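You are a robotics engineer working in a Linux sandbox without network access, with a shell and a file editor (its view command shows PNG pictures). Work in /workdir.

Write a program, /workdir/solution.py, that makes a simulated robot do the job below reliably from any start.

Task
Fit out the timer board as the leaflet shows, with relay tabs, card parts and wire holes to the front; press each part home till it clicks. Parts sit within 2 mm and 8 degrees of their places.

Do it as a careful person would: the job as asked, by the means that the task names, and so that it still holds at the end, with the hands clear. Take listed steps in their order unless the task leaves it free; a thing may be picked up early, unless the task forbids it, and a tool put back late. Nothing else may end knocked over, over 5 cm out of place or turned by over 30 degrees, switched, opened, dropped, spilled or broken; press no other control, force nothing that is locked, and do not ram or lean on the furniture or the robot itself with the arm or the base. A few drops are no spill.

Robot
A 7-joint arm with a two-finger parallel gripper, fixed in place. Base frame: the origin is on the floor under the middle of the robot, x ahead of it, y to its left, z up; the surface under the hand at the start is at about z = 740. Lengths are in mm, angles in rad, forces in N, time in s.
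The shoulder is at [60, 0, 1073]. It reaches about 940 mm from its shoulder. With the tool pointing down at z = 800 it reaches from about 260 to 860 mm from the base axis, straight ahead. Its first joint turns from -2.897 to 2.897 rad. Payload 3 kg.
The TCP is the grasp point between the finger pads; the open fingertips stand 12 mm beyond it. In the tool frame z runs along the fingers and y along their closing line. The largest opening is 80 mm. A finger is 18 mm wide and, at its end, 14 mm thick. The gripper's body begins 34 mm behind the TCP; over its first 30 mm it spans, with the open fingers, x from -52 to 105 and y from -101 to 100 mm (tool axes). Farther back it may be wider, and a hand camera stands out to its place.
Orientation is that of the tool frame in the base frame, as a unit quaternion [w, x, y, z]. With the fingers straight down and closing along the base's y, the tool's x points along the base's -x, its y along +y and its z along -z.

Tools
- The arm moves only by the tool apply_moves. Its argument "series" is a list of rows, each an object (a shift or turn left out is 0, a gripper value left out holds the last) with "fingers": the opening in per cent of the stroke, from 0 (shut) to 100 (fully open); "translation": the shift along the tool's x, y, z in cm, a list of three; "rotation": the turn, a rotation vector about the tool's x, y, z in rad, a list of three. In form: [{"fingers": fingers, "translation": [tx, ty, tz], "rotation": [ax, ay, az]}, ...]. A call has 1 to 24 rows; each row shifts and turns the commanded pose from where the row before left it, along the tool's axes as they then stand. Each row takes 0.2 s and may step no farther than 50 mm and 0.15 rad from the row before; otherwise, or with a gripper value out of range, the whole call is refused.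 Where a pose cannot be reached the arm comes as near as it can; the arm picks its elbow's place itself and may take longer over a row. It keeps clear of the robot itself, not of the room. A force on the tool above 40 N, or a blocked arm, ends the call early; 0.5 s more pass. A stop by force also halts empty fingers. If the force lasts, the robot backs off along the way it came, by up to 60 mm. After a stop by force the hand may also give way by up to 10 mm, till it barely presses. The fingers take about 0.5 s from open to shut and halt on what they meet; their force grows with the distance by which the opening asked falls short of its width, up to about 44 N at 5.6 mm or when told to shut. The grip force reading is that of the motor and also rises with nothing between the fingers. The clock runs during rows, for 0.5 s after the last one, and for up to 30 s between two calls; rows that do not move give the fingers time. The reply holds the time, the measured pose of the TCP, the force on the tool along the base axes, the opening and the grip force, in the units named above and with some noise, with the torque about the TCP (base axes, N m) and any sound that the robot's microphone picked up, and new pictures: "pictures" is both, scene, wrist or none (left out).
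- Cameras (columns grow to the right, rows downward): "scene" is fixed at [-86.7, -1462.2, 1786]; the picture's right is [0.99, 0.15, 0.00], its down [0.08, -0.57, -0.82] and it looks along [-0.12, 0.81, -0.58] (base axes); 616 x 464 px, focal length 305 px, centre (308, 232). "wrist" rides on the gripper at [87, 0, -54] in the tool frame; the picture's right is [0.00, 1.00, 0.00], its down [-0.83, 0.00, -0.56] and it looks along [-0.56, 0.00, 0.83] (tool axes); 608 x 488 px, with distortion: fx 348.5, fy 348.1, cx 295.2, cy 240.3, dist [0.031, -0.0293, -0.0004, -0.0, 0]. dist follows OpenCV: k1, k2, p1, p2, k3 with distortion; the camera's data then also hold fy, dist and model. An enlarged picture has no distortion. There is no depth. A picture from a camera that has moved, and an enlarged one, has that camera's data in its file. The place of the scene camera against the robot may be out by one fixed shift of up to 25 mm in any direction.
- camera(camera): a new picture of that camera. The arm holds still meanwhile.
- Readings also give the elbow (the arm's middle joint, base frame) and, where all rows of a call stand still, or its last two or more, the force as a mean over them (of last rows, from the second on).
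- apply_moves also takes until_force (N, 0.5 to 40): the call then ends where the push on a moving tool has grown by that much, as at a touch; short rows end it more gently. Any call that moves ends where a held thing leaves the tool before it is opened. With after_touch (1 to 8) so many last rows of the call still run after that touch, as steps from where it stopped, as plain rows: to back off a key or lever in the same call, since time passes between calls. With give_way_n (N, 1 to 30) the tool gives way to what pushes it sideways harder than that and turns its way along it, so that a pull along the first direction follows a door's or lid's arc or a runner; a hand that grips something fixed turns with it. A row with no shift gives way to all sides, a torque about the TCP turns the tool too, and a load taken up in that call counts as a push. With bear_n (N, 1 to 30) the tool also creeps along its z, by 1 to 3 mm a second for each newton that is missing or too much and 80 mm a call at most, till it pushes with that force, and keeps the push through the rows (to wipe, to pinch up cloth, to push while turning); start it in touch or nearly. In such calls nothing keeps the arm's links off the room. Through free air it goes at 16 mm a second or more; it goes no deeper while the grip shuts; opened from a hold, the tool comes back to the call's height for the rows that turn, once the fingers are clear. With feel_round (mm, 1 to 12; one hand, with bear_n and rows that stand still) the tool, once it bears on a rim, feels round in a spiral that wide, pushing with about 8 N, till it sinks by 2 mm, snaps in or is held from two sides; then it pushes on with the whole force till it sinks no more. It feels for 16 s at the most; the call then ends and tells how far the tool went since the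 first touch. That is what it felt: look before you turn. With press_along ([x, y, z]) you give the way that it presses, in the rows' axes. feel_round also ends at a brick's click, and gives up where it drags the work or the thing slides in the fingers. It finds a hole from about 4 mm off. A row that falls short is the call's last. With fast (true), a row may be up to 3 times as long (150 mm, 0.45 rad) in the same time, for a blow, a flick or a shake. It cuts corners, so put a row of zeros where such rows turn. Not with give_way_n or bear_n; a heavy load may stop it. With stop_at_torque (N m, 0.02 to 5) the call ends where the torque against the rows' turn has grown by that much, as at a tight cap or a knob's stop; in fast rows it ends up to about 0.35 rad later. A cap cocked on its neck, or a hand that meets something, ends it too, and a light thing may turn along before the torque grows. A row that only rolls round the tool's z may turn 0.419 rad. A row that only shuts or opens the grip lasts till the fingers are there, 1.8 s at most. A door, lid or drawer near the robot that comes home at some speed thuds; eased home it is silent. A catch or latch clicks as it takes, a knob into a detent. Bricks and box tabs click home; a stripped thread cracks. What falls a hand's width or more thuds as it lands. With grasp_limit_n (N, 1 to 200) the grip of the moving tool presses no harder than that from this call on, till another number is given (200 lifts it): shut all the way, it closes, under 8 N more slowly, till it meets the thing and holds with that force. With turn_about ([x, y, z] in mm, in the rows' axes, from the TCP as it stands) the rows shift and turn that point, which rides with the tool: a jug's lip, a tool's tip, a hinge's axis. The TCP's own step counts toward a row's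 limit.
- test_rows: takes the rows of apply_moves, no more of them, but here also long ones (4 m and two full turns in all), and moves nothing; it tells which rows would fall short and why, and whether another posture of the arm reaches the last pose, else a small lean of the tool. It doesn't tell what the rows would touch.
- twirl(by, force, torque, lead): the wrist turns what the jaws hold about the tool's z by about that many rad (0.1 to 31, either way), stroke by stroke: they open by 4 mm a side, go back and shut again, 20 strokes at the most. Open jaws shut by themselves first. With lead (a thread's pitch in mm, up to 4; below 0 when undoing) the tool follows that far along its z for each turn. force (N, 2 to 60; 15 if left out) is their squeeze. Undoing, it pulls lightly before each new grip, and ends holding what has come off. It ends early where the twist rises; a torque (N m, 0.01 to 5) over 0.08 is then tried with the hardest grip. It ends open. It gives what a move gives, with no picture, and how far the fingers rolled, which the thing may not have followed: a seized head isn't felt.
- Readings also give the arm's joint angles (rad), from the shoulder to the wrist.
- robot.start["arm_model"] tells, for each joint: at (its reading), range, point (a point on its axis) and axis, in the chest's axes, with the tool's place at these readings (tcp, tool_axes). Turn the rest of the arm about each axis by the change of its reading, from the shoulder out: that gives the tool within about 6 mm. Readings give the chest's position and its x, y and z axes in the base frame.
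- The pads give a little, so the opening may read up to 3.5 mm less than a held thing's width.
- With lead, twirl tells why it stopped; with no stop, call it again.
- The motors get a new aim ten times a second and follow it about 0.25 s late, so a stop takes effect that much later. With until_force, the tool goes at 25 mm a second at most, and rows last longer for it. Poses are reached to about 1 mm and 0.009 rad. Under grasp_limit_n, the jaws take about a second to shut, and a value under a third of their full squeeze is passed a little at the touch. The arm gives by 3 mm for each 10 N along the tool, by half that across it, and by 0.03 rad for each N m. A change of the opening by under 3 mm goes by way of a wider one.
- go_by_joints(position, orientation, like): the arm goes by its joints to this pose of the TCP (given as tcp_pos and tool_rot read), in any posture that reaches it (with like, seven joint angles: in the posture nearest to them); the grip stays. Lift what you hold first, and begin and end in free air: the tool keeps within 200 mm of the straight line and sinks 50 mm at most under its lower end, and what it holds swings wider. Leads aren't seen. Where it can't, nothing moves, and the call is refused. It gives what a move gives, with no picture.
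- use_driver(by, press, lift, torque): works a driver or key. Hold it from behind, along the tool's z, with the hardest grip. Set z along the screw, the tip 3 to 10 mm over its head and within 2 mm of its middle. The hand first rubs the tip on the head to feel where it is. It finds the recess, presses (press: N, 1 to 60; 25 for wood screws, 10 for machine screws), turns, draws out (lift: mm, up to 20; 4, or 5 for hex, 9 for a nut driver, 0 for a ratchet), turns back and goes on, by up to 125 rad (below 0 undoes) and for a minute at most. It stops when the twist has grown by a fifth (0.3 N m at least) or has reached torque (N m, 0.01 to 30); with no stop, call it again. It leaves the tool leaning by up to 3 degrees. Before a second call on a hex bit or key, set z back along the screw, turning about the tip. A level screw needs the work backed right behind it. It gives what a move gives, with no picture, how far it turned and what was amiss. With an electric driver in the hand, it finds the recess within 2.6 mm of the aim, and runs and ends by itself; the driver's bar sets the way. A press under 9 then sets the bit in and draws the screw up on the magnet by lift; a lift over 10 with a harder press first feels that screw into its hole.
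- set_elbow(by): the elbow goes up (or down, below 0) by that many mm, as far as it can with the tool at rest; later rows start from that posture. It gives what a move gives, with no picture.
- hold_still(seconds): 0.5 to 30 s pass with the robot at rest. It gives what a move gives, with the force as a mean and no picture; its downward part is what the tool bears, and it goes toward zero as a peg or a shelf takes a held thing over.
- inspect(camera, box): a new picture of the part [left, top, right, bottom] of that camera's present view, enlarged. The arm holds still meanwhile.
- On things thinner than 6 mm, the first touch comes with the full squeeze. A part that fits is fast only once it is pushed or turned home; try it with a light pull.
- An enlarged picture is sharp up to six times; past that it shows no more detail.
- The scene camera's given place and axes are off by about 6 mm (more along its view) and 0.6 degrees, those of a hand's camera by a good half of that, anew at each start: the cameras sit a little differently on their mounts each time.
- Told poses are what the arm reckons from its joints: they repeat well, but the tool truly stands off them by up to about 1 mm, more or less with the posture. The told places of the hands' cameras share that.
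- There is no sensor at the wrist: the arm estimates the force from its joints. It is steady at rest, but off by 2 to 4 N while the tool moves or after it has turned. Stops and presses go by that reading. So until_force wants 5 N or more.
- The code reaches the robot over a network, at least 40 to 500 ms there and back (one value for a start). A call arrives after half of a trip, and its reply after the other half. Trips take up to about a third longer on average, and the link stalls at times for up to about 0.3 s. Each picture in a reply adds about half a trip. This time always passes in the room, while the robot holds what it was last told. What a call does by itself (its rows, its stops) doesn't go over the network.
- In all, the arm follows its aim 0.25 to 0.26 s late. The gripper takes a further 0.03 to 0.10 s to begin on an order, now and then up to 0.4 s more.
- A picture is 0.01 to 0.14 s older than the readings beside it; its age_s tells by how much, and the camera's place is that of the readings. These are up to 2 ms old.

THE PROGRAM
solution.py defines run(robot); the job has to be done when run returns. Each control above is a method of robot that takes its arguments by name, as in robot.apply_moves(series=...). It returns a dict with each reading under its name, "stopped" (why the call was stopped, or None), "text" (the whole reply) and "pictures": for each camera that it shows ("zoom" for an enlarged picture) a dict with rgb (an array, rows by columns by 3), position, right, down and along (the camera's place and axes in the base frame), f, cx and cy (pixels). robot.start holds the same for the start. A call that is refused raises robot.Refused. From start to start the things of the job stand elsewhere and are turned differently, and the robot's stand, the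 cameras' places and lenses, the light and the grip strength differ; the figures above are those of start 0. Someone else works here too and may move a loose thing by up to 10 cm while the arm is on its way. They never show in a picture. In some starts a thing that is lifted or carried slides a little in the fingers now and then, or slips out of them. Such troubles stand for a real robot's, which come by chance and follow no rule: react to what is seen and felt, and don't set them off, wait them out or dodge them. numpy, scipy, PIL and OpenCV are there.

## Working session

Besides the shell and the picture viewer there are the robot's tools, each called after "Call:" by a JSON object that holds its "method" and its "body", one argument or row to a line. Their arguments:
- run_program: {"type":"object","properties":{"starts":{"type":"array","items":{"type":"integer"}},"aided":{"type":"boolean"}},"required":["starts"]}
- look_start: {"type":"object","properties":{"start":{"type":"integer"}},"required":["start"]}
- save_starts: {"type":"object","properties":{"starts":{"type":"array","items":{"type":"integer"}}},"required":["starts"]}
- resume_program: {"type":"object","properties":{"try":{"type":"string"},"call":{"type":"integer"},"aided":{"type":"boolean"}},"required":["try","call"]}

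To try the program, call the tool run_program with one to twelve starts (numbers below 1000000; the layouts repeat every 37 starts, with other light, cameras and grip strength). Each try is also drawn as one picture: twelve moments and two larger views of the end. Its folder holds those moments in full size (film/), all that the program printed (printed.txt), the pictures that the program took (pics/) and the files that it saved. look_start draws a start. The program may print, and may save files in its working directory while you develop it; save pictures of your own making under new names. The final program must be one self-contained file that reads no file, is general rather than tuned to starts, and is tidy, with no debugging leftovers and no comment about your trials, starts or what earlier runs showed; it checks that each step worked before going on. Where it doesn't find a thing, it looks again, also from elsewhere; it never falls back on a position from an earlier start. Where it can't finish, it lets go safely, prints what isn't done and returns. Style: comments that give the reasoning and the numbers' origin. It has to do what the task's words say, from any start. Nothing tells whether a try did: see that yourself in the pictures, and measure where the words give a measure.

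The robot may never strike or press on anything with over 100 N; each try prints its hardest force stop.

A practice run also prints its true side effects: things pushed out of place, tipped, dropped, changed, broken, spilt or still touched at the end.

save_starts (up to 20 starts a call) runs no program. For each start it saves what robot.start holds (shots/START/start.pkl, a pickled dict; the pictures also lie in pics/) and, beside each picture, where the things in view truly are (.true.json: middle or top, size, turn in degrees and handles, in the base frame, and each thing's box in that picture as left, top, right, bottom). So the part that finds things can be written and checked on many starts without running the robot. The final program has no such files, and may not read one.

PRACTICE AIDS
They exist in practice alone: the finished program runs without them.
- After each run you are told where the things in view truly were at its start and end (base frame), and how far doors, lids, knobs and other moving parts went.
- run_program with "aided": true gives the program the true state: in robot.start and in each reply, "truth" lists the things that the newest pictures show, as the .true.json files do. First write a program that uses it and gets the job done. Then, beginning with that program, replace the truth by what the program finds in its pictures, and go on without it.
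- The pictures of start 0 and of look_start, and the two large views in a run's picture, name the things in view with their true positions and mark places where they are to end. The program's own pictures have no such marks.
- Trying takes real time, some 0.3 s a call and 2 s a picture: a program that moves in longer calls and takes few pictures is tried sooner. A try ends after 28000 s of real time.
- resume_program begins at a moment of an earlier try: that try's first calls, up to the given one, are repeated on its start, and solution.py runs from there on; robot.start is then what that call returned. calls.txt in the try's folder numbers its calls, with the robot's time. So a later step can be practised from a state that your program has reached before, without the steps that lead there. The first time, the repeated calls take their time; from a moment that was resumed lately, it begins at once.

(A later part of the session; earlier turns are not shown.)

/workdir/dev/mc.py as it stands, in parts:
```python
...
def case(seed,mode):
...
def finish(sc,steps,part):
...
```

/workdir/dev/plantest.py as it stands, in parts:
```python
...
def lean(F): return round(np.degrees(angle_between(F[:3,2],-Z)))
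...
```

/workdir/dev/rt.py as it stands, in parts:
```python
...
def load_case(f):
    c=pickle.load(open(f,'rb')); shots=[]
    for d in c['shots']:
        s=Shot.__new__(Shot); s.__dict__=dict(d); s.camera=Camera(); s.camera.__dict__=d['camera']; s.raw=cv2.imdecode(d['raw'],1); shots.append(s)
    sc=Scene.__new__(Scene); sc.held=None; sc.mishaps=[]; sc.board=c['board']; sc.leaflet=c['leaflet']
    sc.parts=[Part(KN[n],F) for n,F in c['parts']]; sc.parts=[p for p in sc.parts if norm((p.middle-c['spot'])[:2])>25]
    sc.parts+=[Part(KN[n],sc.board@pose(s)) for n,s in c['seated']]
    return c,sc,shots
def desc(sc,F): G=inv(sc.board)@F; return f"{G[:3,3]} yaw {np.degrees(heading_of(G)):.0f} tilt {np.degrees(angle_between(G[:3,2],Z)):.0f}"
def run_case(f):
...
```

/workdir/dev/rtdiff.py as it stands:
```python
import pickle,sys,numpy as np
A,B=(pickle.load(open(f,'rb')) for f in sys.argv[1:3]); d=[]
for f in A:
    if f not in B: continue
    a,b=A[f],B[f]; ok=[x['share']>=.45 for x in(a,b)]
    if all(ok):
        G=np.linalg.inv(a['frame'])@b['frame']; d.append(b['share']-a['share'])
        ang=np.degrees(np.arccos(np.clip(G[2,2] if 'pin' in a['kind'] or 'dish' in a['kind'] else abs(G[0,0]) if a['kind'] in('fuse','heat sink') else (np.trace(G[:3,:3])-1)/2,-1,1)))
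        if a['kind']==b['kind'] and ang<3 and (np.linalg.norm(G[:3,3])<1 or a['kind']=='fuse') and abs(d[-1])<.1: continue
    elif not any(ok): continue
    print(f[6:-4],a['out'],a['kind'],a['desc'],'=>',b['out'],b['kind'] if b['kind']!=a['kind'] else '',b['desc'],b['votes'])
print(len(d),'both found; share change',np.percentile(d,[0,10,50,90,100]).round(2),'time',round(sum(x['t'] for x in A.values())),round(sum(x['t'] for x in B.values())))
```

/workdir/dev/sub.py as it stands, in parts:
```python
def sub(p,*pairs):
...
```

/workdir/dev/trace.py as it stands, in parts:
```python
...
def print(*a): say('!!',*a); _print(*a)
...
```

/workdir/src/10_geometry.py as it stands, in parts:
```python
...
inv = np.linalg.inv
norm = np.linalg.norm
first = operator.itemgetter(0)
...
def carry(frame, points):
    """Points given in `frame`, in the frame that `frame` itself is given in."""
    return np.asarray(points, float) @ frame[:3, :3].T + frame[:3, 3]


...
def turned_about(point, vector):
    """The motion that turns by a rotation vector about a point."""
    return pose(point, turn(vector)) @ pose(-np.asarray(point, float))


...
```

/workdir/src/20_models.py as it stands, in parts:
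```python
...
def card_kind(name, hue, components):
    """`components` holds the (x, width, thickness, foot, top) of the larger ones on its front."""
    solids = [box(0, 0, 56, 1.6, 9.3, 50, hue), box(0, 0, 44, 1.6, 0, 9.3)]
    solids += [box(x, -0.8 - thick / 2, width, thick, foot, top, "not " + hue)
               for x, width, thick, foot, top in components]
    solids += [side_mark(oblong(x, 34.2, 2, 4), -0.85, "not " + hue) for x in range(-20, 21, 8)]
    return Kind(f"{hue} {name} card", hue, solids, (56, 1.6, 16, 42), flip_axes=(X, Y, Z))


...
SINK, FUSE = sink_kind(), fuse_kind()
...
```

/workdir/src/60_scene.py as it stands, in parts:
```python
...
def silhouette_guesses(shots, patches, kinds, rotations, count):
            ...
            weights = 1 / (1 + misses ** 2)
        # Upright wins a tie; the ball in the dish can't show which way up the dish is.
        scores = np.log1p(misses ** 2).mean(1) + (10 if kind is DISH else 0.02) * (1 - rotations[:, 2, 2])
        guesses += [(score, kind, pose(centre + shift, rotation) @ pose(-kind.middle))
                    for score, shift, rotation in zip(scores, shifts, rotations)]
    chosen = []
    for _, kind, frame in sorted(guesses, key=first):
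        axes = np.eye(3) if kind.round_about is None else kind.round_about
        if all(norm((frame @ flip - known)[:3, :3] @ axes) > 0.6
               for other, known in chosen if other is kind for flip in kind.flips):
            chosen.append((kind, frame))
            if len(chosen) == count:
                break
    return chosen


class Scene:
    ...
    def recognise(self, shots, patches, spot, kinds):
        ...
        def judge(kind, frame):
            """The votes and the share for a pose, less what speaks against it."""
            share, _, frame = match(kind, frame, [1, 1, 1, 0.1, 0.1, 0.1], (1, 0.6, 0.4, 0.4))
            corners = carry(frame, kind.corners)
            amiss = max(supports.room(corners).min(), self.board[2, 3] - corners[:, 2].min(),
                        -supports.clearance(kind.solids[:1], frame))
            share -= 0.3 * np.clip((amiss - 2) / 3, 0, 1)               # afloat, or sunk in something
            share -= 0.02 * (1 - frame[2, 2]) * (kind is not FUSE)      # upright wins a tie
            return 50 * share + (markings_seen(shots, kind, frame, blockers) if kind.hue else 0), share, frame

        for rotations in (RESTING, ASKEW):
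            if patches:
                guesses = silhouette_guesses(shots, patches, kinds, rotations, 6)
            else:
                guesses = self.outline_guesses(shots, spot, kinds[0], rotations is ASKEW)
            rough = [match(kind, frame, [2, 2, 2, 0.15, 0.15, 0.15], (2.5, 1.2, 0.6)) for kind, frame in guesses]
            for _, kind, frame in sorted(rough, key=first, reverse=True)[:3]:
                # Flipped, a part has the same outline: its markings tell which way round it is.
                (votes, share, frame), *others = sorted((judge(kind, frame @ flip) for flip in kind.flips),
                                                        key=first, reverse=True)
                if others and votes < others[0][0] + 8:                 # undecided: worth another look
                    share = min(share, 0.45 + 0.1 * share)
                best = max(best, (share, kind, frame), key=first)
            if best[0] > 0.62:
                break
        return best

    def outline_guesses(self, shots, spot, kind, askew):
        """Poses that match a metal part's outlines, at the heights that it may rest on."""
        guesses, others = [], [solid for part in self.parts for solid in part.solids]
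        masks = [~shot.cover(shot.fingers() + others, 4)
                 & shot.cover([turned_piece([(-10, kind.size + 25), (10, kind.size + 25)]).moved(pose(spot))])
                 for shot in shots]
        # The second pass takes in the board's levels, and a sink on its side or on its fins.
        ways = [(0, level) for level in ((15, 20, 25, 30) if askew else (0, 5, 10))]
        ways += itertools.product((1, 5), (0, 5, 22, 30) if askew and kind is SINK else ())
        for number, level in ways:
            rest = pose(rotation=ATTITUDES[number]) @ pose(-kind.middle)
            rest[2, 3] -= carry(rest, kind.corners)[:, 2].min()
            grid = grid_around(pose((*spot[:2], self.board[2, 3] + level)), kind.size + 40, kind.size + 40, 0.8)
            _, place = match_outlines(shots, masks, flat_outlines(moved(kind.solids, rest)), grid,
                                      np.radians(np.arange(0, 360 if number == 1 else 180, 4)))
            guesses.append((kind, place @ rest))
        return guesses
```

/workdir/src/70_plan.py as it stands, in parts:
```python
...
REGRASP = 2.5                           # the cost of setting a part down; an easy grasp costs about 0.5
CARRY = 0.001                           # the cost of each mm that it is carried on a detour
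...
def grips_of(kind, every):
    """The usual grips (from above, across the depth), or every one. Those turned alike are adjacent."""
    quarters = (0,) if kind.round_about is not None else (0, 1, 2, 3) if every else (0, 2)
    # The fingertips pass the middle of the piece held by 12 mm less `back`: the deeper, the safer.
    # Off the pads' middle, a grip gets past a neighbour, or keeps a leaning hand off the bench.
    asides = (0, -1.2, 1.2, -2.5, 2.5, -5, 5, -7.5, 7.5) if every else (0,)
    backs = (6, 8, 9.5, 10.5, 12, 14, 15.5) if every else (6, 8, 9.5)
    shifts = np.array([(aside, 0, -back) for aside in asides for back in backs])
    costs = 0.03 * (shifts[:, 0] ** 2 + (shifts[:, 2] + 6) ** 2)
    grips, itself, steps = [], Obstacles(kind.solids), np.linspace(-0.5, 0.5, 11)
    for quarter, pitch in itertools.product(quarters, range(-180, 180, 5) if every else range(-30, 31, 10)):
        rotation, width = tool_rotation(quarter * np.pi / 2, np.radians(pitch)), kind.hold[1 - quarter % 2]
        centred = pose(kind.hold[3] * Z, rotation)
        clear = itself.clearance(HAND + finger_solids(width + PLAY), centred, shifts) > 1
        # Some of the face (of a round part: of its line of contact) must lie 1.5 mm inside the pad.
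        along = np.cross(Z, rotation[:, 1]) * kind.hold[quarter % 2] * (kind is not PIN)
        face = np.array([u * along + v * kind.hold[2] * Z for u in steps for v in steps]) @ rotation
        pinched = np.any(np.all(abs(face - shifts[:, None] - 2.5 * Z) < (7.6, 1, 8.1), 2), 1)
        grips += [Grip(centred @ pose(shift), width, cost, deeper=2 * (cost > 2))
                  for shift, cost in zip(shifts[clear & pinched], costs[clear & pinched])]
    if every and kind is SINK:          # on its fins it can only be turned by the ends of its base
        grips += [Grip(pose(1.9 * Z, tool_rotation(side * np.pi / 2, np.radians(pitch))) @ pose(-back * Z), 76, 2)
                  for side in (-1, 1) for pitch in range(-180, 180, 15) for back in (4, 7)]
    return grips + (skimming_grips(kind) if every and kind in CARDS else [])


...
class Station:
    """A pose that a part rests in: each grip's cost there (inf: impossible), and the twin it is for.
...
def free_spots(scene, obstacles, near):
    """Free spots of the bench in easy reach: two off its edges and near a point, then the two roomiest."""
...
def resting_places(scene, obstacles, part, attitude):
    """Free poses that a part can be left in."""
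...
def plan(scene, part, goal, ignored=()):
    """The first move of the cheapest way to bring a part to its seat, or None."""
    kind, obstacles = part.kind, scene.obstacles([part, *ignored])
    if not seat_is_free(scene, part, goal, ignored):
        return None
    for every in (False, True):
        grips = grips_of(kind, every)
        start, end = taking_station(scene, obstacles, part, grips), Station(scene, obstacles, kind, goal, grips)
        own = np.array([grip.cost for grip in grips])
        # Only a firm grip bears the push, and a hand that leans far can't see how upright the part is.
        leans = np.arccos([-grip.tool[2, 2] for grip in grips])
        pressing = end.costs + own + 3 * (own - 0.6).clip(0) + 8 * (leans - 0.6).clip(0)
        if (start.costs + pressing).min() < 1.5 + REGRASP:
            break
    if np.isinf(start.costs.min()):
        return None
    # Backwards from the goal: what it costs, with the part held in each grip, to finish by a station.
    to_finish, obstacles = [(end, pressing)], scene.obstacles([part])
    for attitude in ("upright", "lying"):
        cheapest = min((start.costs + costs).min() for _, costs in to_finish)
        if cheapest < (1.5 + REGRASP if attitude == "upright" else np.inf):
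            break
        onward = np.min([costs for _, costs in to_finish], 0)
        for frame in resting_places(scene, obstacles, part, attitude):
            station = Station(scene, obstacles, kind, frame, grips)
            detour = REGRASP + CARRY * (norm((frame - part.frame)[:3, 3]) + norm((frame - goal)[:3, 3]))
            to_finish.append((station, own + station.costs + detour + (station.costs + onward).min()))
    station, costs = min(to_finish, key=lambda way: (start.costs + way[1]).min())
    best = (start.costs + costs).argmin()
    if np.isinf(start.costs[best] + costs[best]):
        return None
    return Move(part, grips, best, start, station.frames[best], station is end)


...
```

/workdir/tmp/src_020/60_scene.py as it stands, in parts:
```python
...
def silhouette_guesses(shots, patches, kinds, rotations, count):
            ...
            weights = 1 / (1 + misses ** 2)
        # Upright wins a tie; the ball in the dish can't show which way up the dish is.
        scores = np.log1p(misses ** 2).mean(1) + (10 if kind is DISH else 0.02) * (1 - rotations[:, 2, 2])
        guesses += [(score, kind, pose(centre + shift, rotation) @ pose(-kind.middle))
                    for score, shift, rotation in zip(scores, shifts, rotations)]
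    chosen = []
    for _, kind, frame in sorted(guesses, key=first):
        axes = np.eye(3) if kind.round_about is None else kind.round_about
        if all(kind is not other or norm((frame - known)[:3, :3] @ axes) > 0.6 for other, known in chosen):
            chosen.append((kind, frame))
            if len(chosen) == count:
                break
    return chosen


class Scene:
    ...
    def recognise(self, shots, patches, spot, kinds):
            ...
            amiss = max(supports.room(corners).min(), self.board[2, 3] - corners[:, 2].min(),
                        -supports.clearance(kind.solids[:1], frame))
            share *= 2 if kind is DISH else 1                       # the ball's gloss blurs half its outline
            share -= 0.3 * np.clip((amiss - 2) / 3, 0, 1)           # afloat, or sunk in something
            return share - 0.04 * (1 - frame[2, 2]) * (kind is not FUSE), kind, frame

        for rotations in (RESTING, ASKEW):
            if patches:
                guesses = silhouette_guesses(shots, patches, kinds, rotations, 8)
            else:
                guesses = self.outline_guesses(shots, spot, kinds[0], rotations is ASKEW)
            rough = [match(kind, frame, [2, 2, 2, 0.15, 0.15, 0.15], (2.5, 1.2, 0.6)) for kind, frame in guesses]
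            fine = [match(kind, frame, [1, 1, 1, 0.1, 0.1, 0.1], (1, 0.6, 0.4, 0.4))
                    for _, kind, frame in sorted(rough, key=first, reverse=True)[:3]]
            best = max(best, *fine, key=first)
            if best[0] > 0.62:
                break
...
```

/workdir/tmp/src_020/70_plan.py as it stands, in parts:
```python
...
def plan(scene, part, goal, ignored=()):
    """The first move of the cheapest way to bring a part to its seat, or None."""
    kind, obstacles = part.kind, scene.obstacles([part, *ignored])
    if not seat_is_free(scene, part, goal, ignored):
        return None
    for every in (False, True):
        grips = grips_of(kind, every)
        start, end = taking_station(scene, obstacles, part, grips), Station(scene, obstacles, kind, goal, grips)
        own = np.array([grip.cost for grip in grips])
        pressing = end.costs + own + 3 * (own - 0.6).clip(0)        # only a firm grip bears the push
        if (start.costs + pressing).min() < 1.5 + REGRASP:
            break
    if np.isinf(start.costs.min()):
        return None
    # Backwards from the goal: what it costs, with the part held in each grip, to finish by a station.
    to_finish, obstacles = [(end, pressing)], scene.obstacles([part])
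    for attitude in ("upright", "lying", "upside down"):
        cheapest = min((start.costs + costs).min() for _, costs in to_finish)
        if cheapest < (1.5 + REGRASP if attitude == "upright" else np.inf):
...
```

```bash
cd /workdir && sleep 400; cat tmp/rt/*.txt; ./py dev/rtdiff.py tmp/rt/old_relay.pkl tmp/rt/new_relay.pkl | cut -c1-210
```

```text
194 cases 333 s
446 cases 2284 s
652 cases 1305 s
194 cases 519 s
017_start13_306 [0.76] blue relay [ -21.8 -131.    10.2] yaw 164 tilt 89 => [0.53]  [ -21.9 -131.1   11.7] yaw 47 tilt 93 [74, -19, -19, 74, 55, -5, -16, 54, -15, -3, -3, -20, 74, -19, -19, 74, 57, -19, -19, 57
017_start13_384 [0.78] blue relay [-321.5  -79.9   10.3] yaw 135 tilt 90 => [0.53]  [-321.4  -80.    11.7] yaw 4 tilt 92 [67, -20, -18, 67, 27, -6, -15, 27, -21, -53, -53, -17, 68, -18, -20, 68, 55, -20, -18, 5
017_start19_42 [0.47, 0.59, 0.72] blue relay [  15.7 -137.8   -0.1] yaw -11 tilt 1 => [0.5, 0.62]  [  15.6 -137.5    0.4] yaw -11 tilt 1 [0, -21, -21, 37, -7, -12, -24, -6, -7, 1, 1, 24, 37, -21, -21, 0, 0, -18
017_start2_262 [0.76] blue relay [ -63.7 -129.7   10.9] yaw 146 tilt 90 => [0.53]  [ -63.8 -129.4   11.8] yaw -143 tilt 92 [72, -6, -7, 72, 32, 0, -9, 32, -8, -20, -17, -7, 72, -7, -6, 72, 70, -7, -6, 70, -4, 7
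018_start32_307 [0.32, 0.0, 0.82] blue relay [-197.8 -135.6    0.2] yaw -137 tilt 2 => [0.46, 0.03, 0.86]  [-197.1 -136.3    0.5] yaw -137 tilt 1 [-10, -19, -19, -5, -11, -14, 1, -11, 0, -14, -14, -8, 18, -16, 
020_start0_332 [0.62] yellow relay [   9.7 -109.1   11. ] yaw 87 tilt 90 => [0.51]  [   9.6 -109.1   10.9] yaw 175 tilt 90 [44, -24, -24, 45, -10, 44, 44, -17, -15, -19, -16, -16, -9, 45, 44, -17, -22, 43, 42, 
020_start0_356 [0.73] yellow relay [-324.5  -54.7   11.4] yaw -1 tilt 91 => [0.53]  [-324.7  -54.7   11.6] yaw 4 tilt 92 [78, -19, -19, 78, 48, -11, -19, 48, -22, -22, -21, -22, 78, -19, -19, 78, 53, -18, -22, 
020_start10_710 [0.66] yellow relay [-5.4 10.7 47.4] yaw -72 tilt 106 => [0.51]  [-5.4 10.8 47.2] yaw 107 tilt 106 [4, -11, -10, 0, 12, -25, -26, 0, -3, -9, -9, -1, 33, -9, -3, 34, 19, -14, -18, 19, -4, 33, 33,
020_start10_804 [0.69] yellow relay [-361.8   25.    11.7] yaw -7 tilt 90 => [0.52]  [-314.1   26.    11.8] yaw -96 tilt 90 [-24, 53, 52, -24, -20, -56, -56, -17, 5, -23, -24, 5, 52, -24, -24, 53, 50, -24, -24,
020_start10_834 [0.26, 0.17, 0.25] yellow relay [-334.5   25.1   41.4] yaw 177 tilt 173 => [0.51, 0.5, 0.46]  [-335.6   24.    41.2] yaw -3 tilt 177 [7, 123, 123, 14, 1, 2, 2, -1, 0, -5, -5, 0, 8, 123, 123, 14,
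020_start10_846 [0.26, 0.22, 0.4] yellow relay [-336.4   25.9   40.5] yaw -4 tilt 171 => [0.51, 0.5, 0.51]  [-335.6   24.5   41.2] yaw -4 tilt 176 [1, 122, 122, 4, -28, -24, -15, -28, -19, -22, -21, -19, 1, 122
020_start10_878 [0.31, 0.15, 0.0] yellow relay [-335.4   24.    41.3] yaw 176 tilt 176 => [0.5, 0.51, 0.0]  [-335.5   24.2   41. ] yaw 176 tilt 176 [4, 121, 121, 12, -19, 27, 27, 1, -33, -19, -18, -33, 12, 120,
020_start10_890 [0.26, 0.22, 0.37] yellow relay [-336.2   25.8   40.7] yaw 176 tilt 171 => [0.51, 0.5, 0.5]  [-335.5   24.3   40.8] yaw -4 tilt 176 [2, 121, 121, 3, -29, -23, -16, -29, -5, -32, -32, -3, 2, 121,
020_start10_907 [0.28, 0.26, 0.0] yellow relay [-336.1   25.3   41.5] yaw 176 tilt 178 => [0.51, 0.51, 0.38]  [-335.7   24.5   41. ] yaw 176 tilt 176 [4, 119, 119, -4, -16, 0, 0, 1, -33, -24, -18, -33, 4, 119, 
020_start11_660 [0.57, 0.56, 0.64] blue relay [-274.6  -92.6   21.8] yaw -103 tilt 100 => [0.51, 0.51, 0.51]  [-274.8  -92.2   21.9] yaw -103 tilt 101 [-7, 44, 45, -7, -20, 11, 11, -17, -8, 25, 24, -7, -7, 46, 
020_start11_691 [0.55, 0.72] blue relay [-275.1  -92.7   21.6] yaw -103 tilt 100 => [0.51, 0.52]  [-275.1  -92.8   21.7] yaw -104 tilt 100 [83, 2, -11, 82, -13, -28, -28, -19, -17, 38, 38, -16, -12, 82, 82, 3, 
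020_start11_726 [0.76] blue relay [-274.8  -92.8   21.4] yaw -103 tilt 100 => [0.53]  [-274.8  -92.9   21.4] yaw -104 tilt 100 [87, -12, 3, 87, -20, -24, -24, -12, -22, 19, 18, -19, -12, 88, 87, 3, -12, 88, 88,
020_start11_732 [0.82] blue relay [-274.9  -93.    21.9] yaw -104 tilt 100 => [0.53]  [-274.9  -93.    21.7] yaw -104 tilt 100 [59, -6, -15, 59, -15, -6, -6, -19, -19, 32, 31, -20, 61, -5, -15, 61, -19, -6, -6,
020_start11_750 [0.44, 0.47, 0.66] blue relay [-275.1  -92.7   21.3] yaw -103 tilt 100 => [0.59, 0.5, 0.51]  [-274.7  -92.9   21.4] yaw 77 tilt 101 [69, -13, -3, 74, -18, 16, 16, -18, -15, 37, 38, -16, -11, 74,
020_start26_251 [0.65] blue relay [ -52.9 -171.3   11. ] yaw -107 tilt 91 => [0.53]  [ -52.8 -171.5   11.4] yaw 61 tilt 91 [69, -20, -17, 68, 34, -8, -17, 34, -18, -31, -31, -18, 67, -20, -17, 67, -17, 68, 69, 
020_start2_412 [0.63] blue relay [ -37.5 -121.6   10.9] yaw 84 tilt 90 => [0.52]  [ -37.4 -121.5   10.7] yaw -140 tilt 90 [-19, -7, -7, -19, -20, 46, 46, -22, -14, 35, 36, -17, -23, 46, 45, -20, -36, -19, -20, 
189 both found; share change [-0.29 -0.09 -0.01  0.03  0.07] time 333 519
```

```bash
cd /workdir && cat > /tmp/e.py <<'E'
exec(open('/workdir/dev/sub.py').read())
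sub('60_scene.py',
('''                if others and votes < others[0][0] + 8:                 # undecided: worth another look
''','''                if others and votes < others[0][0] + 8 and frame[2, 2] > 0.5:   # undecided: look again
'''))
sub('70_plan.py',
(('''        # Only a firm grip bears the push, and''','''        if (start.costs + pressing)'''),
'''        pressing = end.costs + own + 3 * (own - 0.6).clip(0)        # only a firm grip bears the push
'''),
(('''    # Backwards from the goal''','''    best = (start.costs + costs).argmin()'''),
'''    # Backwards from the goal: what it costs, with the part held in each grip, to finish by a station.
    # A lying part may hide which side is its front, so it is rather stood up and looked at first.
    unsure = len(kind.flips) > 1 and part.frame[2, 2] < 0.5
    to_finish, obstacles = [(end, pressing + 4 * REGRASP * unsure)], scene.obstacles([part])
    for attitude in ("upright", "lying"):
        cheapest = min((start.costs + costs).min() for _, costs in to_finish)
        if cheapest < (1.5 + REGRASP if attitude == "upright" else np.inf):
            break
        onward = np.min([pressing] + [costs for _, costs in to_finish], 0)
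        for frame in resting_places(scene, obstacles, part, attitude):
            station = Station(scene, obstacles, kind, frame, grips)
            detour = REGRASP + CARRY * (norm((frame - part.frame)[:3, 3]) + norm((frame - goal)[:3, 3]))
            to_finish.append((station, own + station.costs + detour + (station.costs + onward).min()))
    station, costs = min(to_finish, key=lambda way: (start.costs + way[1]).min())
'''))
E
python3 /tmp/e.py; (T=4000 ./py dev/rt.py tmp/rt/new_rest.pkl "examine (lime|orange|red|purple)" > tmp/rt/d.txt 2>&1 &); cat > /tmp/p.py <<'E'
import sys; sys.argv=['x']; import os; os.environ['K']='sink'
exec(open('dev/mc.py').read().split("if __name__")[0])
import cProfile,pstats
s,sc,steps,part=case(4,'drop'); print(carry(inv(sc.board),part.middle),part.frame[2,2],len(grips_of(SINK,True)))
pr=cProfile.Profile(); pr.enable(); r=finish(sc,steps,part); pr.disable(); print(r)
pstats.Stats(pr).sort_stats('cumtime').print_stats(14)
E
T=570 ./py /tmp/p.py | cut -c1-150 | grep -v "^$"
```

```text
Traceback (most recent call last):
  File "/tmp/p.py", line 2, in <module>
    exec(open('dev/mc.py').read().split("if __name__")[0])
    ~~~~^^^^^^^^^^^^^^^^^^^^^^^^^^^^^^^^^^^^^^^^^^^^^^^^^^
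  File "<string>", line 1
    exec(open('dev/plantest.py').read().split("
                                              ^
SyntaxError: unterminated string literal (detected at line 1)
```

```bash
cd /workdir && sed -i "s/.split(\"if __name__\")\[0\])\$/.rsplit('if __name__',1)[0])/" /tmp/p.py && sed -i '2s/.*/exec(open("dev\/mc.py").read().rsplit("if __name__",1)[0])/' /tmp/p.py && T=570 ./py /tmp/p.py | cut -c1-150 | grep -v "^$"
```

```text
[ 109.055 -116.582   12.95 ] -1.0 12450
['R1.7/0', '0.0/0', 'R1.5/0', '0.0/0', 'R1.5/0', '0.0/0', 'R1.5/0', '0.0/0', 'LOOP']
         148230830 function calls in 344.112 seconds
   Ordered by: cumulative time
   List reduced from 213 to 14 due to restriction <14>
   ncalls  tottime  percall  cumtime  percall filename:lineno(function)
        1    0.001    0.001  344.112  344.112 <string>:28(finish)
        8    0.019    0.002  344.110   43.014 src/80_job.py:45(next_move)
      711    9.762    0.014  329.654    0.464 src/70_plan.py:95(__init__)
        8    0.027    0.003  274.573   34.322 src/70_plan.py:253(plan)
    31571   12.582    0.000  201.321    0.006 src/40_arm.py:77(posture)
   267417   17.771    0.000   91.911    0.000 src/40_arm.py:67(forward)
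   120847   34.397    0.000   88.866    0.001 src/10_geometry.py:162(clearance)
        8    0.008    0.001   69.230    8.654 src/70_plan.py:333(plan_fetching)
        8    0.002    0.000   68.342    8.543 src/70_plan.py:321(plan_aside)
  1871919   10.672    0.000   55.331    0.000 src/10_geometry.py:46(turned_about)
   240029   15.609    0.000   51.202    0.000 src/10_geometry.py:27(turn_vector)
       12    0.093    0.008   49.420    4.118 src/70_plan.py:287(cheapest_rest)
  3048456   33.565    0.000   33.565    0.000 {method 'reduce' of 'numpy.ufunc' objects}
   771371    0.699    0.000   26.516    0.000 {method 'max' of 'numpy.ndarray' objects}
```

```bash
cd /workdir && cat > /tmp/p.py <<'E'
import sys; sys.argv=['x']; import os; os.environ['K']='sink'
exec(open("dev/mc.py").read().rsplit("if __name__",1)[0])
s,sc,steps,part=case(4,'drop'); ob=sc.obstacles([part])
G=[g for g in grips_of(SINK,True) if g.width==76]
spot=free_spots(sc,ob,part.middle); print(spot)
part.frame=resting_places(sc,ob,part,'as it is')[0]
st=Station(sc,ob,SINK,part.frame,G); print(np.isfinite(st.costs).sum(),[lean(st.frames[i]@G[i].tool) for i in np.flatnonzero(np.isfinite(st.costs))])
for att in('lying','toppling'):
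  for F in resting_places(sc,ob,part,att)[:8]:
    e=Station(sc,ob,SINK,F,G); print(att,desc(sc,F),np.isfinite(e.costs).sum(),np.isfinite(e.costs+st.costs).sum())
E
./py /tmp/p.py
```

```text
[array([ 110., -130.,    0.]), array([-335., -115.,    0.]), array([ 340., -145.,    0.]), array([-350.,  -25.,    0.])]
24 [0, 0, 15, 15, 30, 30, 45, 45, 30, 30, 15, 15, 0, 0, 15, 15, 30, 30, 45, 45, 30, 30, 15, 15]
lying [ 123. -130.   18.] tilt 90 0 0
lying [ 123. -130.   18.] tilt 90 0 0
lying [  97. -130.   18.] tilt 90 0 0
lying [  97. -130.   18.] tilt 90 0 0
lying [-322. -130.   18.] tilt 90 40 0
lying [-322. -130.   18.] tilt 90 40 0
lying [-348. -130.   18.] tilt 90 36 0
lying [-348. -130.   18.] tilt 90 36 0
toppling [ 122. -130.   27.] tilt 116 14 8
toppling [ 122. -130.   27.] tilt 116 14 8
toppling [  98. -130.   27.] tilt 116 4 0
toppling [  98. -130.   27.] tilt 116 4 0
toppling [-323. -130.   27.] tilt 116 44 16
toppling [-323. -130.   27.] tilt 116 44 16
toppling [-347. -130.   27.] tilt 116 44 8
toppling [-347. -130.   27.] tilt 116 44 8
```

```bash
cd /workdir && sed -i 's/@ pose(-back \* Z), 76, 2)/@ pose(-back * Z), 76, 0.3)/' src/70_plan.py && K=sink T=575 ./py dev/mc.py drop 4 5 6 7 8 9; cat tmp/rt/d.txt
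```

```text
4 L19 heat sink [ 109. -117.   13.] tilt 180 r 627 ['0.3/45', 'T'] 23s
5 L36 heat sink [ 101. -126.   13.] tilt 180 r 482 ['0.0/0', '0.3/30', 'T', '0.0/0'] 109s
6 L25 heat sink [ 229. -131.   13.] tilt 0 r 553 [] 2s
7 L33 heat sink [152. -11.  18.] tilt 90 r 758 ['1.1/35'] 20s
8 L33 heat sink [ 246. -152.   18.] tilt 90 r 681 ['0.2/40'] 20s
9 L10 heat sink [  68. -100.   13.] tilt 180 r 534 ['0.3/30', 'T'] 54s
```

```bash
cd /workdir && (T=3000 ./py dev/rt.py tmp/rt/new_metal.pkl "examine (heat sink|fuse) \[[^N]*$" > tmp/rt/e.txt 2>&1;  STEP=4 T=3000 ./py dev/rt.py tmp/rt/new_metal2.pkl "examine (heat|fuse).*NOTHING" >> tmp/rt/e.txt 2>&1 ) > /dev/null 2>&1 & sleep 570; cat /workdir/tmp/rt/[de].txt
```

```text
161 cases 295 s
```

```bash
cd /workdir && ./py dev/rtdiff.py tmp/rt/old_metal.pkl tmp/rt/new_metal.pkl | cut -c1-210; sleep 420; cat tmp/rt/[de].txt
```

```text
020_start10_753 [0.72] heat sink [-42.9 -39.   25. ] yaw 180 tilt 14 => [0.45]  [-41.7 -34.4  25.4] yaw -180 tilt 5 []
020_start16_102 [0.9] heat sink [147.2  94.3   3.6] yaw -179 tilt 11 => [0.59]  [147.1  94.8   4.7] yaw -179 tilt 0 []
160 both found; share change [-0.32 -0.04  0.    0.    0.03] time 2284 295
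652 cases 1271 s
161 cases 295 s
72 cases 625 s
```

```bash
cd /workdir && ./py dev/rtdiff.py tmp/rt/old_metal.pkl tmp/rt/new_metal2.pkl | cut -c1-210;  ./py dev/rtdiff.py tmp/rt/old_rest.pkl tmp/rt/new_rest.pkl | cut -c1-200
```

```text
020_start20_1063 [0.18] heat sink [ 55.3 -93.   20.6] yaw -180 tilt 3 => [0.71]  [  53.9 -104.9   18.7] yaw 1 tilt 90 []
020_start20_1169 [0.17] heat sink [ 73.4 -91.6  21.6] yaw 180 tilt 2 => [0.7]  [  54.2 -104.6   18.6] yaw 1 tilt 90 []
020_start20_1286 [0.15] heat sink [ 62.4 -93.1  20.8] yaw 180 tilt 2 => [0.66]  [  53.1 -104.8   17.9] yaw 1 tilt 90 []
020_start22_467 [0.02] heat sink [  20.8 -101.5    9.3] yaw -179 tilt 1 => [0.79]  [  82.7 -121.6   25.6] yaw 114 tilt 180 []
020_start22_571 [0.0] None None => [0.94] heat sink [  82.7 -121.7   25.2] yaw 114 tilt 179 []
020_start22_756 [0.09] heat sink [ 102.7 -103.9   -1.4] yaw 114 tilt 1 => [0.7]  [  83.2 -121.8   26. ] yaw 114 tilt 180 []
020_start28_121 [0.06] heat sink [ 116.7 -158.6    0.2] yaw 151 tilt 2 => [0.73]  [ 118.2 -172.7   26. ] yaw 152 tilt 180 []
020_start28_146 [0.07] heat sink [ 123.7 -147.     0.1] yaw 152 tilt 1 => [0.82]  [ 118.1 -172.7   26.2] yaw 151 tilt 180 []
020_start28_178 [0.08] heat sink [ 125.6 -152.2    4.3] yaw 148 tilt 5 => [0.65]  [ 117.8 -172.7   25.9] yaw 151 tilt 180 []
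020_start28_201 [0.06] heat sink [ 122.7 -148.7   -0.7] yaw 151 tilt 5 => [0.86]  [ 118.1 -172.9   25.8] yaw 152 tilt 180 []
020_start28_389 [0.08] heat sink [ 132.8 -142.3   12.5] yaw 148 tilt 18 => [0.8]  [ 118.1 -172.9   26. ] yaw 152 tilt 180 []
020_start28_513 [0.08] heat sink [ 116.3 -157.5    0.6] yaw 152 tilt 2 => [0.8]  [ 118.1 -172.6   26.2] yaw 152 tilt 180 []
020_start28_95 [0.06] heat sink [ 116.5 -158.4    0.8] yaw 152 tilt 3 => [0.74]  [ 117.9 -172.4   26.6] yaw 152 tilt 180 []
017_start22_33 [0.71] purple logic card [-235.    47.2    4.7] yaw -0 tilt 3 => [0.52]  [-235.    47.5    4.6] yaw -0 tilt 4 [0, -81, 0, -66, 0, -74, 0, -26, -43, 0, -52, 0, -66, 0, -81, 0, -66, 0, -8
017_start3_47 [0.65] purple logic card [-234.7   47.3    5.2] yaw 0 tilt 4 => [0.63]  [-234.8   43.6   64.8] yaw -180 tilt 176 [0, -66, 0, -51, 0, -32, 0, -31, 0, -54, 0, -35, -50, 0, -66, 0, -9, -30,
017_start5_41 [0.7] purple logic card [-234.8   47.4    4.5] yaw -0 tilt 4 => [0.52]  [-234.8   47.4    4.5] yaw -0 tilt 4 [-58, 0, -81, 0, -38, 0, -55, 0, 0, -58, 0, -48, 0, -81, 0, -58, -58, 0, -81,
018_start24_185 [0.63] purple logic card [-235.5   46.9    2.4] yaw 0 tilt 2 => [0.51]  [-235.6   46.8    2.4] yaw 0 tilt 2 [0, -40, 0, -29, 0, -29, 0, -29, 1, -26, 0, -27, -29, 0, -40, 0, -36, 0, -39
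018_start24_42 [0.69] purple logic card [-234.9   47.4    4.9] yaw 0 tilt 3 => [0.52]  [-234.9   47.3    5. ] yaw 0 tilt 3 [0, -81, 0, -67, 0, -73, 0, -27, -57, 0, -44, 0, 0, -81, 0, -67, -67, 0, -81,
018_start25_37 [0.64] purple logic card [-235.1   47.4    4.7] yaw 0 tilt 3 => [0.51]  [-235.1   47.4    4.7] yaw 0 tilt 3 [0, -41, 0, -37, 0, -27, 0, -29, 0, -28, 0, -26, -37, 0, -41, 0, 0, -44, 0, -
018_start29_41 [0.63] purple logic card [-235.1   46.8    2.3] yaw 0 tilt 3 => [0.51, 0.62, 0.57]  [-235.    46.8    5.2] yaw 0 tilt 3 [0, -31, 0, -28, -36, 0, -42, 0, -31, 0, -29, 0, 0, -42, 0, -36, 
018_start34_453 [0.65] medium terminal block [-63.8  95.7   0.4] yaw -42 tilt 8 => [0.2]  [-60.9  99.   29.6] yaw 139 tilt 171 [0, 0, 0, 0, 0, 0, 0, 0, 31, -13, 28, -14]
018_start5_41 [0.7] purple logic card [-234.9   47.5    4.7] yaw 0 tilt 4 => [0.52]  [-234.9   47.5    4.7] yaw 0 tilt 4 [0, -80, 0, -58, 0, -80, 0, -58, -42, 0, -54, 0, 0, -80, 0, -58, -59, 0, -80, 0
019_start12_48 [0.62] purple logic card [-235.2   47.3    5. ] yaw -0 tilt 3 => [0.52, 0.51, 0.57]  [-235.4   46.7    3.7] yaw 0 tilt 2 [-38, 0, -43, 0, 0, -30, 0, -28, -29, 1, -23, -1, -38, 0, -43, 0
019_start17_34 [0.62] purple logic card [-235.4   47.4    4.7] yaw 0 tilt 3 => [0.69]  [-235.4   47.7    2.3] yaw 0 tilt 4 [0, -44, 0, -29, 0, -40, 0, -28, 0, -25, 0, -28, -29, 0, -43, 0, -3, -38, 1, 
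019_start1_40 [0.67] purple logic card [-234.8   46.9    5.2] yaw 0 tilt 4 => [0.52]  [-234.9   46.8    5.2] yaw 0 tilt 3 [-65, 0, -81, 0, -41, 0, -57, 0, 0, -48, 0, -66, 0, -81, 0, -65, -68, 0, -81, 
019_start24_40 [0.68] purple logic card [-234.8   47.1    5.3] yaw 0 tilt 3 => [0.52]  [-234.8   47.1    5.3] yaw 0 tilt 3 [0, -81, 0, -68, -58, 0, -44, 0, 0, -66, 0, -48, -68, 0, -81, 0, -68, 0, -81,
019_start8_41 [0.69] purple logic card [-234.7   47.6    4.9] yaw 0 tilt 4 => [0.52]  [-234.7   47.6    4.9] yaw 0 tilt 4 [-53, 0, -72, 0, 0, -37, 0, -41, 0, -47, 0, -44, -53, 0, -72, 0, -11, -47, -11
020_start11_39 [0.65] purple logic card [-234.7   47.1    4.5] yaw -0 tilt 3 => [0.52]  [-234.7   47.1    4.5] yaw -0 tilt 3 [0, -37, 0, -18, 0, -18, 0, -14, -2, -14, 0, -13, 0, -37, 0, -18, -14, 0, -
020_start16_39 [0.65] purple logic card [-235.1   47.8    5.1] yaw -0 tilt 4 => [0.52]  [-235.1   47.8    5.1] yaw -0 tilt 4 [-73, 0, -82, 0, 0, -54, 0, -46, 0, -50, 0, -55, 0, -82, 0, -73, -73, 0, -8
020_start16_54 [0.74] long terminal block [175.5 -12.3   3.5] yaw 18 tilt 14 => [0.63] medium terminal block [178.8 -11.2   4.4] yaw 18 tilt 13 [66, -35, 0, -11, 0, 0]
020_start20_997 [0.5, 0.47, 0.48] long terminal block [ 77.5 -91.   -0. ] yaw 12 tilt 0 => [0.49, 0.47, 0.48]  [ 76.6 -87.2  -0.1] yaw -168 tilt 1 [88, -24, 0, 3, 0, 0, 0, 0, 0, 0, 0, 0, 88, -30, 61, 
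020_start22_33 [0.68] purple logic card [-235.    47.6    4.8] yaw 0 tilt 4 => [0.52]  [-235.    47.5    4.8] yaw 0 tilt 4 [0, -81, 0, -66, -46, 0, -56, 0, -42, 0, -44, -3, -66, 0, -81, 0, -66, 0, -81
020_start3_354 [0.53, 0.5, 0.47] short terminal block [-15.6 -69.5  20.7] yaw 8 tilt 2 => [0.19, 0.49, 0.47]  [-14.4 -69.7  20.4] yaw 6 tilt 1 [0, 0, -5, -2, 5, -22, 0, 0, 0, 0, 0, 0, 19, 0, -14, 64, 
020_start3_44 [0.68] purple logic card [-234.6   47.3    4.4] yaw 0 tilt 4 => [0.72]  [-234.2   43.9   61.8] yaw -180 tilt 177 [-62, 0, -81, 0, -43, 0, -56, 0, 0, -60, 0, -47, 0, -81, 0, -59, -62, 0, 
487 both found; share change [-0.19 -0.    0.    0.02  0.07] time 1305 1271Traceback (most recent call last):
  File "/workdir/dev/rtdiff.py", line 12, in <module>
    print(len(d),'both found; share change',np.percentile(d,[0,10,50,90,100]).round(2),'time',round(sum(x['t'] for x in A.values())),round(sum(x['t'] for x in B.values())))
                                            ~~~~~~~~~~~~~^^^^^^^^^^^^^^^^^^^^
    return _quantile_unchecked(
        a, q, axis, out, overwrite_input, method, keepdims, weights)
    return _ureduce(a,
                    func=_quantile_ureduce_func,
    ...<5 lines>...
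                    overwrite_input=overwrite_input,
                    method=method)
    r = func(a, **kwargs)
    result = _quantile(arr,
                       quantiles=q,
    ...<2 lines>...
                       out=out,
                       weights=wgt)
    slices_having_nans = np.isnan(arr[-1, ...])
                                  ~~~^^^^^^^^^
IndexError: index -1 is out of bounds for axis 0 with size 0
```

```bash
cd /workdir && cat > /tmp/e.py <<'E'
exec(open('/workdir/dev/sub.py').read())
sub('20_models.py',('(56, 1.6, 16, 42), flip_axes=(X, Y, Z))','(56, 1.6, 16, 42), flip_axes=(Z,))'))
sub('60_scene.py',
('''        if all(norm((frame @ flip - known)[:3, :3] @ axes) > 0.6
               for other, known in chosen if other is kind for flip in kind.flips):
''','''        if all(kind is not other or norm((frame - known)[:3, :3] @ axes) > 0.6 for other, known in chosen):
'''),('rotations, 6)','rotations, 8)'))
E
python3 /tmp/e.py; cat > /tmp/p.py <<'E'
exec(open('dev/rt.py').read().split('if __name__')[0])
_r=refine
def refine(shots,kind,frame,spread,reaches,bl):
    s,F=_r(shots,kind,frame,spread,reaches,bl); print('  ',len(reaches),desc(SC,frame),'->',f'{s:.2f}',desc(SC,F)); return s,F
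for f in sys.argv[1:]:
    SC=load_case(f'cases/{f}.pkl')[1]; r=run_case(f'cases/{f}.pkl'); print(r['out'],r['desc'],r['line'])
E
./py /tmp/p.py 020_start10_753 020_start16_102; echo OLD; SRC=tmp/src_020 ./py /tmp/p.py 020_start10_753 020_start16_102
```

```text
   3 [-45.3 -43.5   0. ] yaw -179 tilt 0 -> 0.31 [-44.1 -41.4   2.6] yaw -179 tilt 2
   3 [-43.6 -36.2   5. ] yaw -179 tilt 0 -> 0.37 [-46.3 -34.6   5.3] yaw 178 tilt 6
   3 [-42.4 -39.6  10. ] yaw -179 tilt 0 -> 0.37 [-43.7 -41.3   9.7] yaw 177 tilt 5
   4 [-43.7 -41.3   9.7] yaw 177 tilt 5 -> 0.28 [-43.5 -43.1   9.8] yaw 177 tilt 8
   4 [-46.3 -34.6   5.3] yaw 178 tilt 6 -> 0.27 [-46.9 -35.2   4.2] yaw 178 tilt 5
   4 [-44.1 -41.4   2.6] yaw -179 tilt 2 -> 0.21 [-43.5 -41.7   2.8] yaw -179 tilt 2
   3 [-43.6 -36.2  15. ] yaw -179 tilt 0 -> 0.42 [-40.7 -35.4  17.9] yaw -177 tilt 4
   3 [-43.  -33.3  20. ] yaw 177 tilt 0 -> 0.48 [-43.8 -33.6  20.8] yaw 179 tilt 1
   3 [-41.9 -32.2  25. ] yaw 177 tilt 0 -> 0.54 [-42.1 -34.   24.9] yaw 179 tilt 4
   3 [-40.2 -30.5  30. ] yaw 177 tilt 0 -> 0.47 [-41.8 -31.8  27.1] yaw 179 tilt 0
   3 [-40.5 -51.9  18. ] yaw -179 tilt 90 -> 0.48 [-40.6 -52.8  19.4] yaw -179 tilt 93
   3 [-34.3 -49.1  23. ] yaw -179 tilt 90 -> 0.42 [-33.4 -49.5  22.9] yaw -177 tilt 91
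   3 [-26.9  -8.5  40. ] yaw 1 tilt 90 -> 0.48 [-25.8  -9.6  39.1] yaw 3 tilt 88
   3 [-41.7 -35.   48. ] yaw -179 tilt 90 -> 0.42 [-41.7 -35.9  46.6] yaw -178 tilt 89
   3 [-42.5 -32.8  25.9] yaw 177 tilt 180 -> 0.54 [-42.6 -32.2  27.8] yaw 177 tilt 180
   3 [-41.3 -31.6  30.9] yaw 177 tilt 180 -> 0.64 [-41.7 -32.1  30. ] yaw 178 tilt 173
   3 [-35.7 -28.2  47.9] yaw -179 tilt 180 -> 0.47 [-37.  -28.7  45.7] yaw 179 tilt 175
   3 [-21.  -28.2  55.9] yaw 177 tilt 180 -> 0.44 [-21.1 -28.7  54.6] yaw 177 tilt 179
   4 [-41.7 -32.1  30. ] yaw 178 tilt 173 -> 0.59 [-41.7 -32.2  29.8] yaw 178 tilt 172
   4 [-42.6 -32.2  27.8] yaw 177 tilt 180 -> 0.52 [-42.  -32.   28.8] yaw 177 tilt 175
   4 [-42.1 -34.   24.9] yaw 179 tilt 4 -> 0.45 [-41.7 -34.4  25.4] yaw -180 tilt 5
[0.45] [-41.7 -34.4  25.4] yaw -180 tilt 5 examine heat sink [0.72] heat sink [-42.9 -39.   25. ] yaw 180 tilt 14
   3 [147.8  95.7   0. ] yaw -179 tilt 0 -> 0.70 [147.2  94.4   3.4] yaw -179 tilt 1
   3 [146.1  95.1   5. ] yaw -179 tilt 0 -> 0.70 [147.2  94.4   3.6] yaw -179 tilt 1
   3 [144.4  95.7  10. ] yaw -179 tilt 0 -> 0.63 [146.8  95.1   5.5] yaw -179 tilt 0
   4 [147.2  94.4   3.6] yaw -179 tilt 1 -> 0.58 [147.1  94.5   4.3] yaw -179 tilt 1
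   4 [147.2  94.4   3.4] yaw -179 tilt 1 -> 0.58 [147.1  94.5   4.3] yaw -179 tilt 1
   4 [146.8  95.1   5.5] yaw -179 tilt 0 -> 0.59 [147.1  94.8   4.7] yaw -179 tilt 0
   3 [142.7  97.4  15. ] yaw -179 tilt 0 -> 0.44 [143.3  98.   15.2] yaw -179 tilt 2
   3 [141.   99.1  20. ] yaw -179 tilt 0 -> 0.47 [142.3  98.8  17.9] yaw -179 tilt 2
   3 [134.8  99.6  25. ] yaw 177 tilt 0 -> 0.29 [134.  100.6  24.9] yaw 179 tilt 3
   3 [132.5 106.4  30. ] yaw -175 tilt 0 -> 0.22 [131.6 106.1  31.1] yaw -175 tilt 1
   3 [145.2  84.4  18. ] yaw -179 tilt 90 -> 0.59 [145.8  82.3  19.5] yaw -179 tilt 99
   3 [144.1  85.5  23. ] yaw -179 tilt 90 -> 0.53 [144.2  83.4  23.1] yaw -180 tilt 98
   3 [132.2 147.6  40. ] yaw 1 tilt 90 -> 0.20 [130.9 146.9  45.2] yaw 1 tilt 88
   3 [129.4 147.1  48. ] yaw 1 tilt 90 -> 0.24 [130.1 147.6  48.8] yaw 2 tilt 91
   3 [141.   99.1  25.9] yaw -179 tilt 180 -> 0.41 [141.4  99.3  23.4] yaw -179 tilt 167
   3 [138.7  97.9  30.9] yaw -175 tilt 180 -> 0.46 [140.   98.4  27.8] yaw -176 tilt 177
   3 [132.5 108.7  47.9] yaw -179 tilt 180 -> 0.31 [133.2 108.8  49.1] yaw -178 tilt 171
   3 [129.1 107.5  55.9] yaw -179 tilt 180 -> 0.35 [130.7 107.5  54.6] yaw -179 tilt 179
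   4 [145.8  82.3  19.5] yaw -179 tilt 99 -> 0.55 [145.5  82.2  19.7] yaw -179 tilt 99
   4 [144.2  83.4  23.1] yaw -180 tilt 98 -> 0.46 [144.6  83.   23.6] yaw -179 tilt 100
   4 [142.3  98.8  17.9] yaw -179 tilt 2 -> 0.35 [142.5  98.4  16.8] yaw -179 tilt 2
[0.59] [147.1  94.8   4.7] yaw -179 tilt 0 examine heat sink [0.91] heat sink [147.2  94.3   3.6] yaw -179 tilt 11
OLD
   3 [-45.3 -43.5   0. ] yaw -179 tilt 0 -> 0.30 [-43.6 -41.    2.5] yaw -179 tilt 4
   3 [-45.8 -37.3   5. ] yaw -175 tilt 0 -> 0.32 [-47.3 -36.1   7.6] yaw -180 tilt 6
   3 [-41.3 -39.6  10. ] yaw -179 tilt 0 -> 0.37 [-42.3 -40.8  10. ] yaw 177 tilt 4
   4 [-42.3 -40.8  10. ] yaw 177 tilt 4 -> 0.27 [-41.9 -42.2  10.3] yaw 177 tilt 6
   4 [-47.3 -36.1   7.6] yaw -180 tilt 6 -> 0.29 [-47.6 -34.5   8.7] yaw 178 tilt 8
   4 [-43.6 -41.    2.5] yaw -179 tilt 4 -> 0.22 [-43.2 -41.3   3.1] yaw -178 tilt 4
   3 [-44.7 -36.2  15. ] yaw -179 tilt 0 -> 0.39 [-41.2 -36.1  17.1] yaw -175 tilt 7
   3 [-43.  -33.3  20. ] yaw 177 tilt 0 -> 0.47 [-44.  -33.6  20.7] yaw 179 tilt 1
   3 [-41.9 -32.2  25. ] yaw 177 tilt 0 -> 0.74 [-42.5 -37.4  24.8] yaw -180 tilt 11
   3 [-40.2 -30.5  30. ] yaw 177 tilt 0 -> 0.51 [-41.7 -32.5  26.9] yaw 179 tilt 2
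   4 [-42.5 -37.4  24.8] yaw -180 tilt 11 -> 0.72 [-42.9 -39.   25. ] yaw 180 tilt 14
   4 [-41.7 -32.5  26.9] yaw 179 tilt 2 -> 0.47 [-41.8 -34.4  25.8] yaw -180 tilt 5
   4 [-44.  -33.6  20.7] yaw 179 tilt 1 -> 0.38 [-44.5 -34.   20.6] yaw 179 tilt 2
[0.72] [-42.9 -39.   25. ] yaw 180 tilt 14 examine heat sink [0.72] heat sink [-42.9 -39.   25. ] yaw 180 tilt 14
   3 [147.8  95.7   0. ] yaw -179 tilt 0 -> 0.70 [147.2  94.4   3.4] yaw -179 tilt 1
   3 [146.1  97.4   5. ] yaw -175 tilt 0 -> 0.90 [147.2  94.4   3.5] yaw -179 tilt 10
   3 [144.4  95.7  10. ] yaw -179 tilt 0 -> 0.63 [146.8  95.1   5.5] yaw -179 tilt 0
   4 [147.2  94.4   3.5] yaw -179 tilt 10 -> 0.90 [147.2  94.3   3.6] yaw -179 tilt 11
   4 [147.2  94.4   3.4] yaw -179 tilt 1 -> 0.58 [147.1  94.5   4.3] yaw -179 tilt 1
   4 [146.8  95.1   5.5] yaw -179 tilt 0 -> 0.59 [147.1  94.8   4.7] yaw -179 tilt 1
[0.9] [147.2  94.3   3.6] yaw -179 tilt 11 examine heat sink [0.91] heat sink [147.2  94.3   3.6] yaw -179 tilt 11
```

```bash
cd /workdir && cat > /tmp/e.py <<'E'
exec(open('/workdir/dev/sub.py').read())
sub('60_scene.py',
('''            guesses.append((kind, place @ rest))
''','''            guesses.append((kind, place @ rest))
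            if kind is SINK and number == 0:        # tilted, it can pass for level with each fin one further on
                guesses += [(kind, place @ rest @ turned_about(height * Z, tilt * axis))
                            for height, axis in ((0, X), (26, X), (13, Y)) for tilt in (-0.2, 0.2)]
'''),
('''            share -= 0.02 * (1 - frame[2, 2]) * (kind is not FUSE)      # upright wins a tie
''','''            # Upright wins a tie. The sink's other sides are so plain that chance alone matches much.
            share -= {FUSE: 0, SINK: 0.12}.get(kind, 0.04) * min(1 - frame[2, 2], 1)
'''))
E
python3 /tmp/e.py; (T=4000 ./py dev/rt.py tmp/rt/new_rest.pkl "examine (lime|orange|red|purple) \[[^N]*$" > tmp/rt/d.txt 2>&1 &); T=575 ./py dev/rt.py tmp/rt/new_metal.pkl "examine heat sink \[[^N]*$"; ./py dev/rtdiff.py tmp/rt/old_metal.pkl tmp/rt/new_metal.pkl | cut -c1-210
```

```text
59 cases 308 s
020_start10_753 [0.72] heat sink [-42.9 -39.   25. ] yaw 180 tilt 14 => [0.85]  [-42.8 -34.9  24.1] yaw 180 tilt 15 []
59 both found; share change [-0.09 -0.05 -0.03  0.    0.13] time 2284 308
```

```bash
cd /workdir && cat dev/handtest.py
```

```text
exec(open('dev/load.py').read())
import re
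np.set_printoptions(precision=1)
for run in sys.argv[1:]:
    sc,S,L=run_scene(run); H=pickle.load(open(f'runs/{run}/hands.pkl','rb'))
    for line in open(f'runs/{run}/trace.txt'):
        m=re.match(r'\[(\d+)\]\s+in hand \[(.*?)\] \[(.*?)\] \[(.*?)\]',line)
        if not m: continue
        i=int(m[1]); n,F=H[i]; k=[k for k in KINDS if k.name==n][0]
        d=np.array(m[3].split(),float); r=np.radians(np.array(m[4].split(),float))
        mid=carry(F,k.middle); prior=shifted(turned_about(mid,-r)@F,-d)
        j=Job.__new__(Job); j.scene=sc; j.holds=lambda:True
        class A: tool=S[i].tool; zoom=staticmethod(lambda *a:S[i])
        j.arm=A; parts=sc.parts; sc.parts=[]; sc.held=Part(k,F); sc.in_hand=prior
        try: j.see_in_hand()
        except Trouble as e: print(run,i,n,e); continue
        d2=carry(sc.in_hand,k.middle)-carry(prior,k.middle); r2=np.degrees(turn_vector(sc.in_hand@inv(prior)))
        if norm(d-d2)>0.7 or abs(r2[1]-np.degrees(r[1]))>1.5 or norm(d2)>1.8 or abs(r2[1])>2.5: print(run,i,n,m[2],'old',d,np.degrees(r),'new',d2,r2)
```

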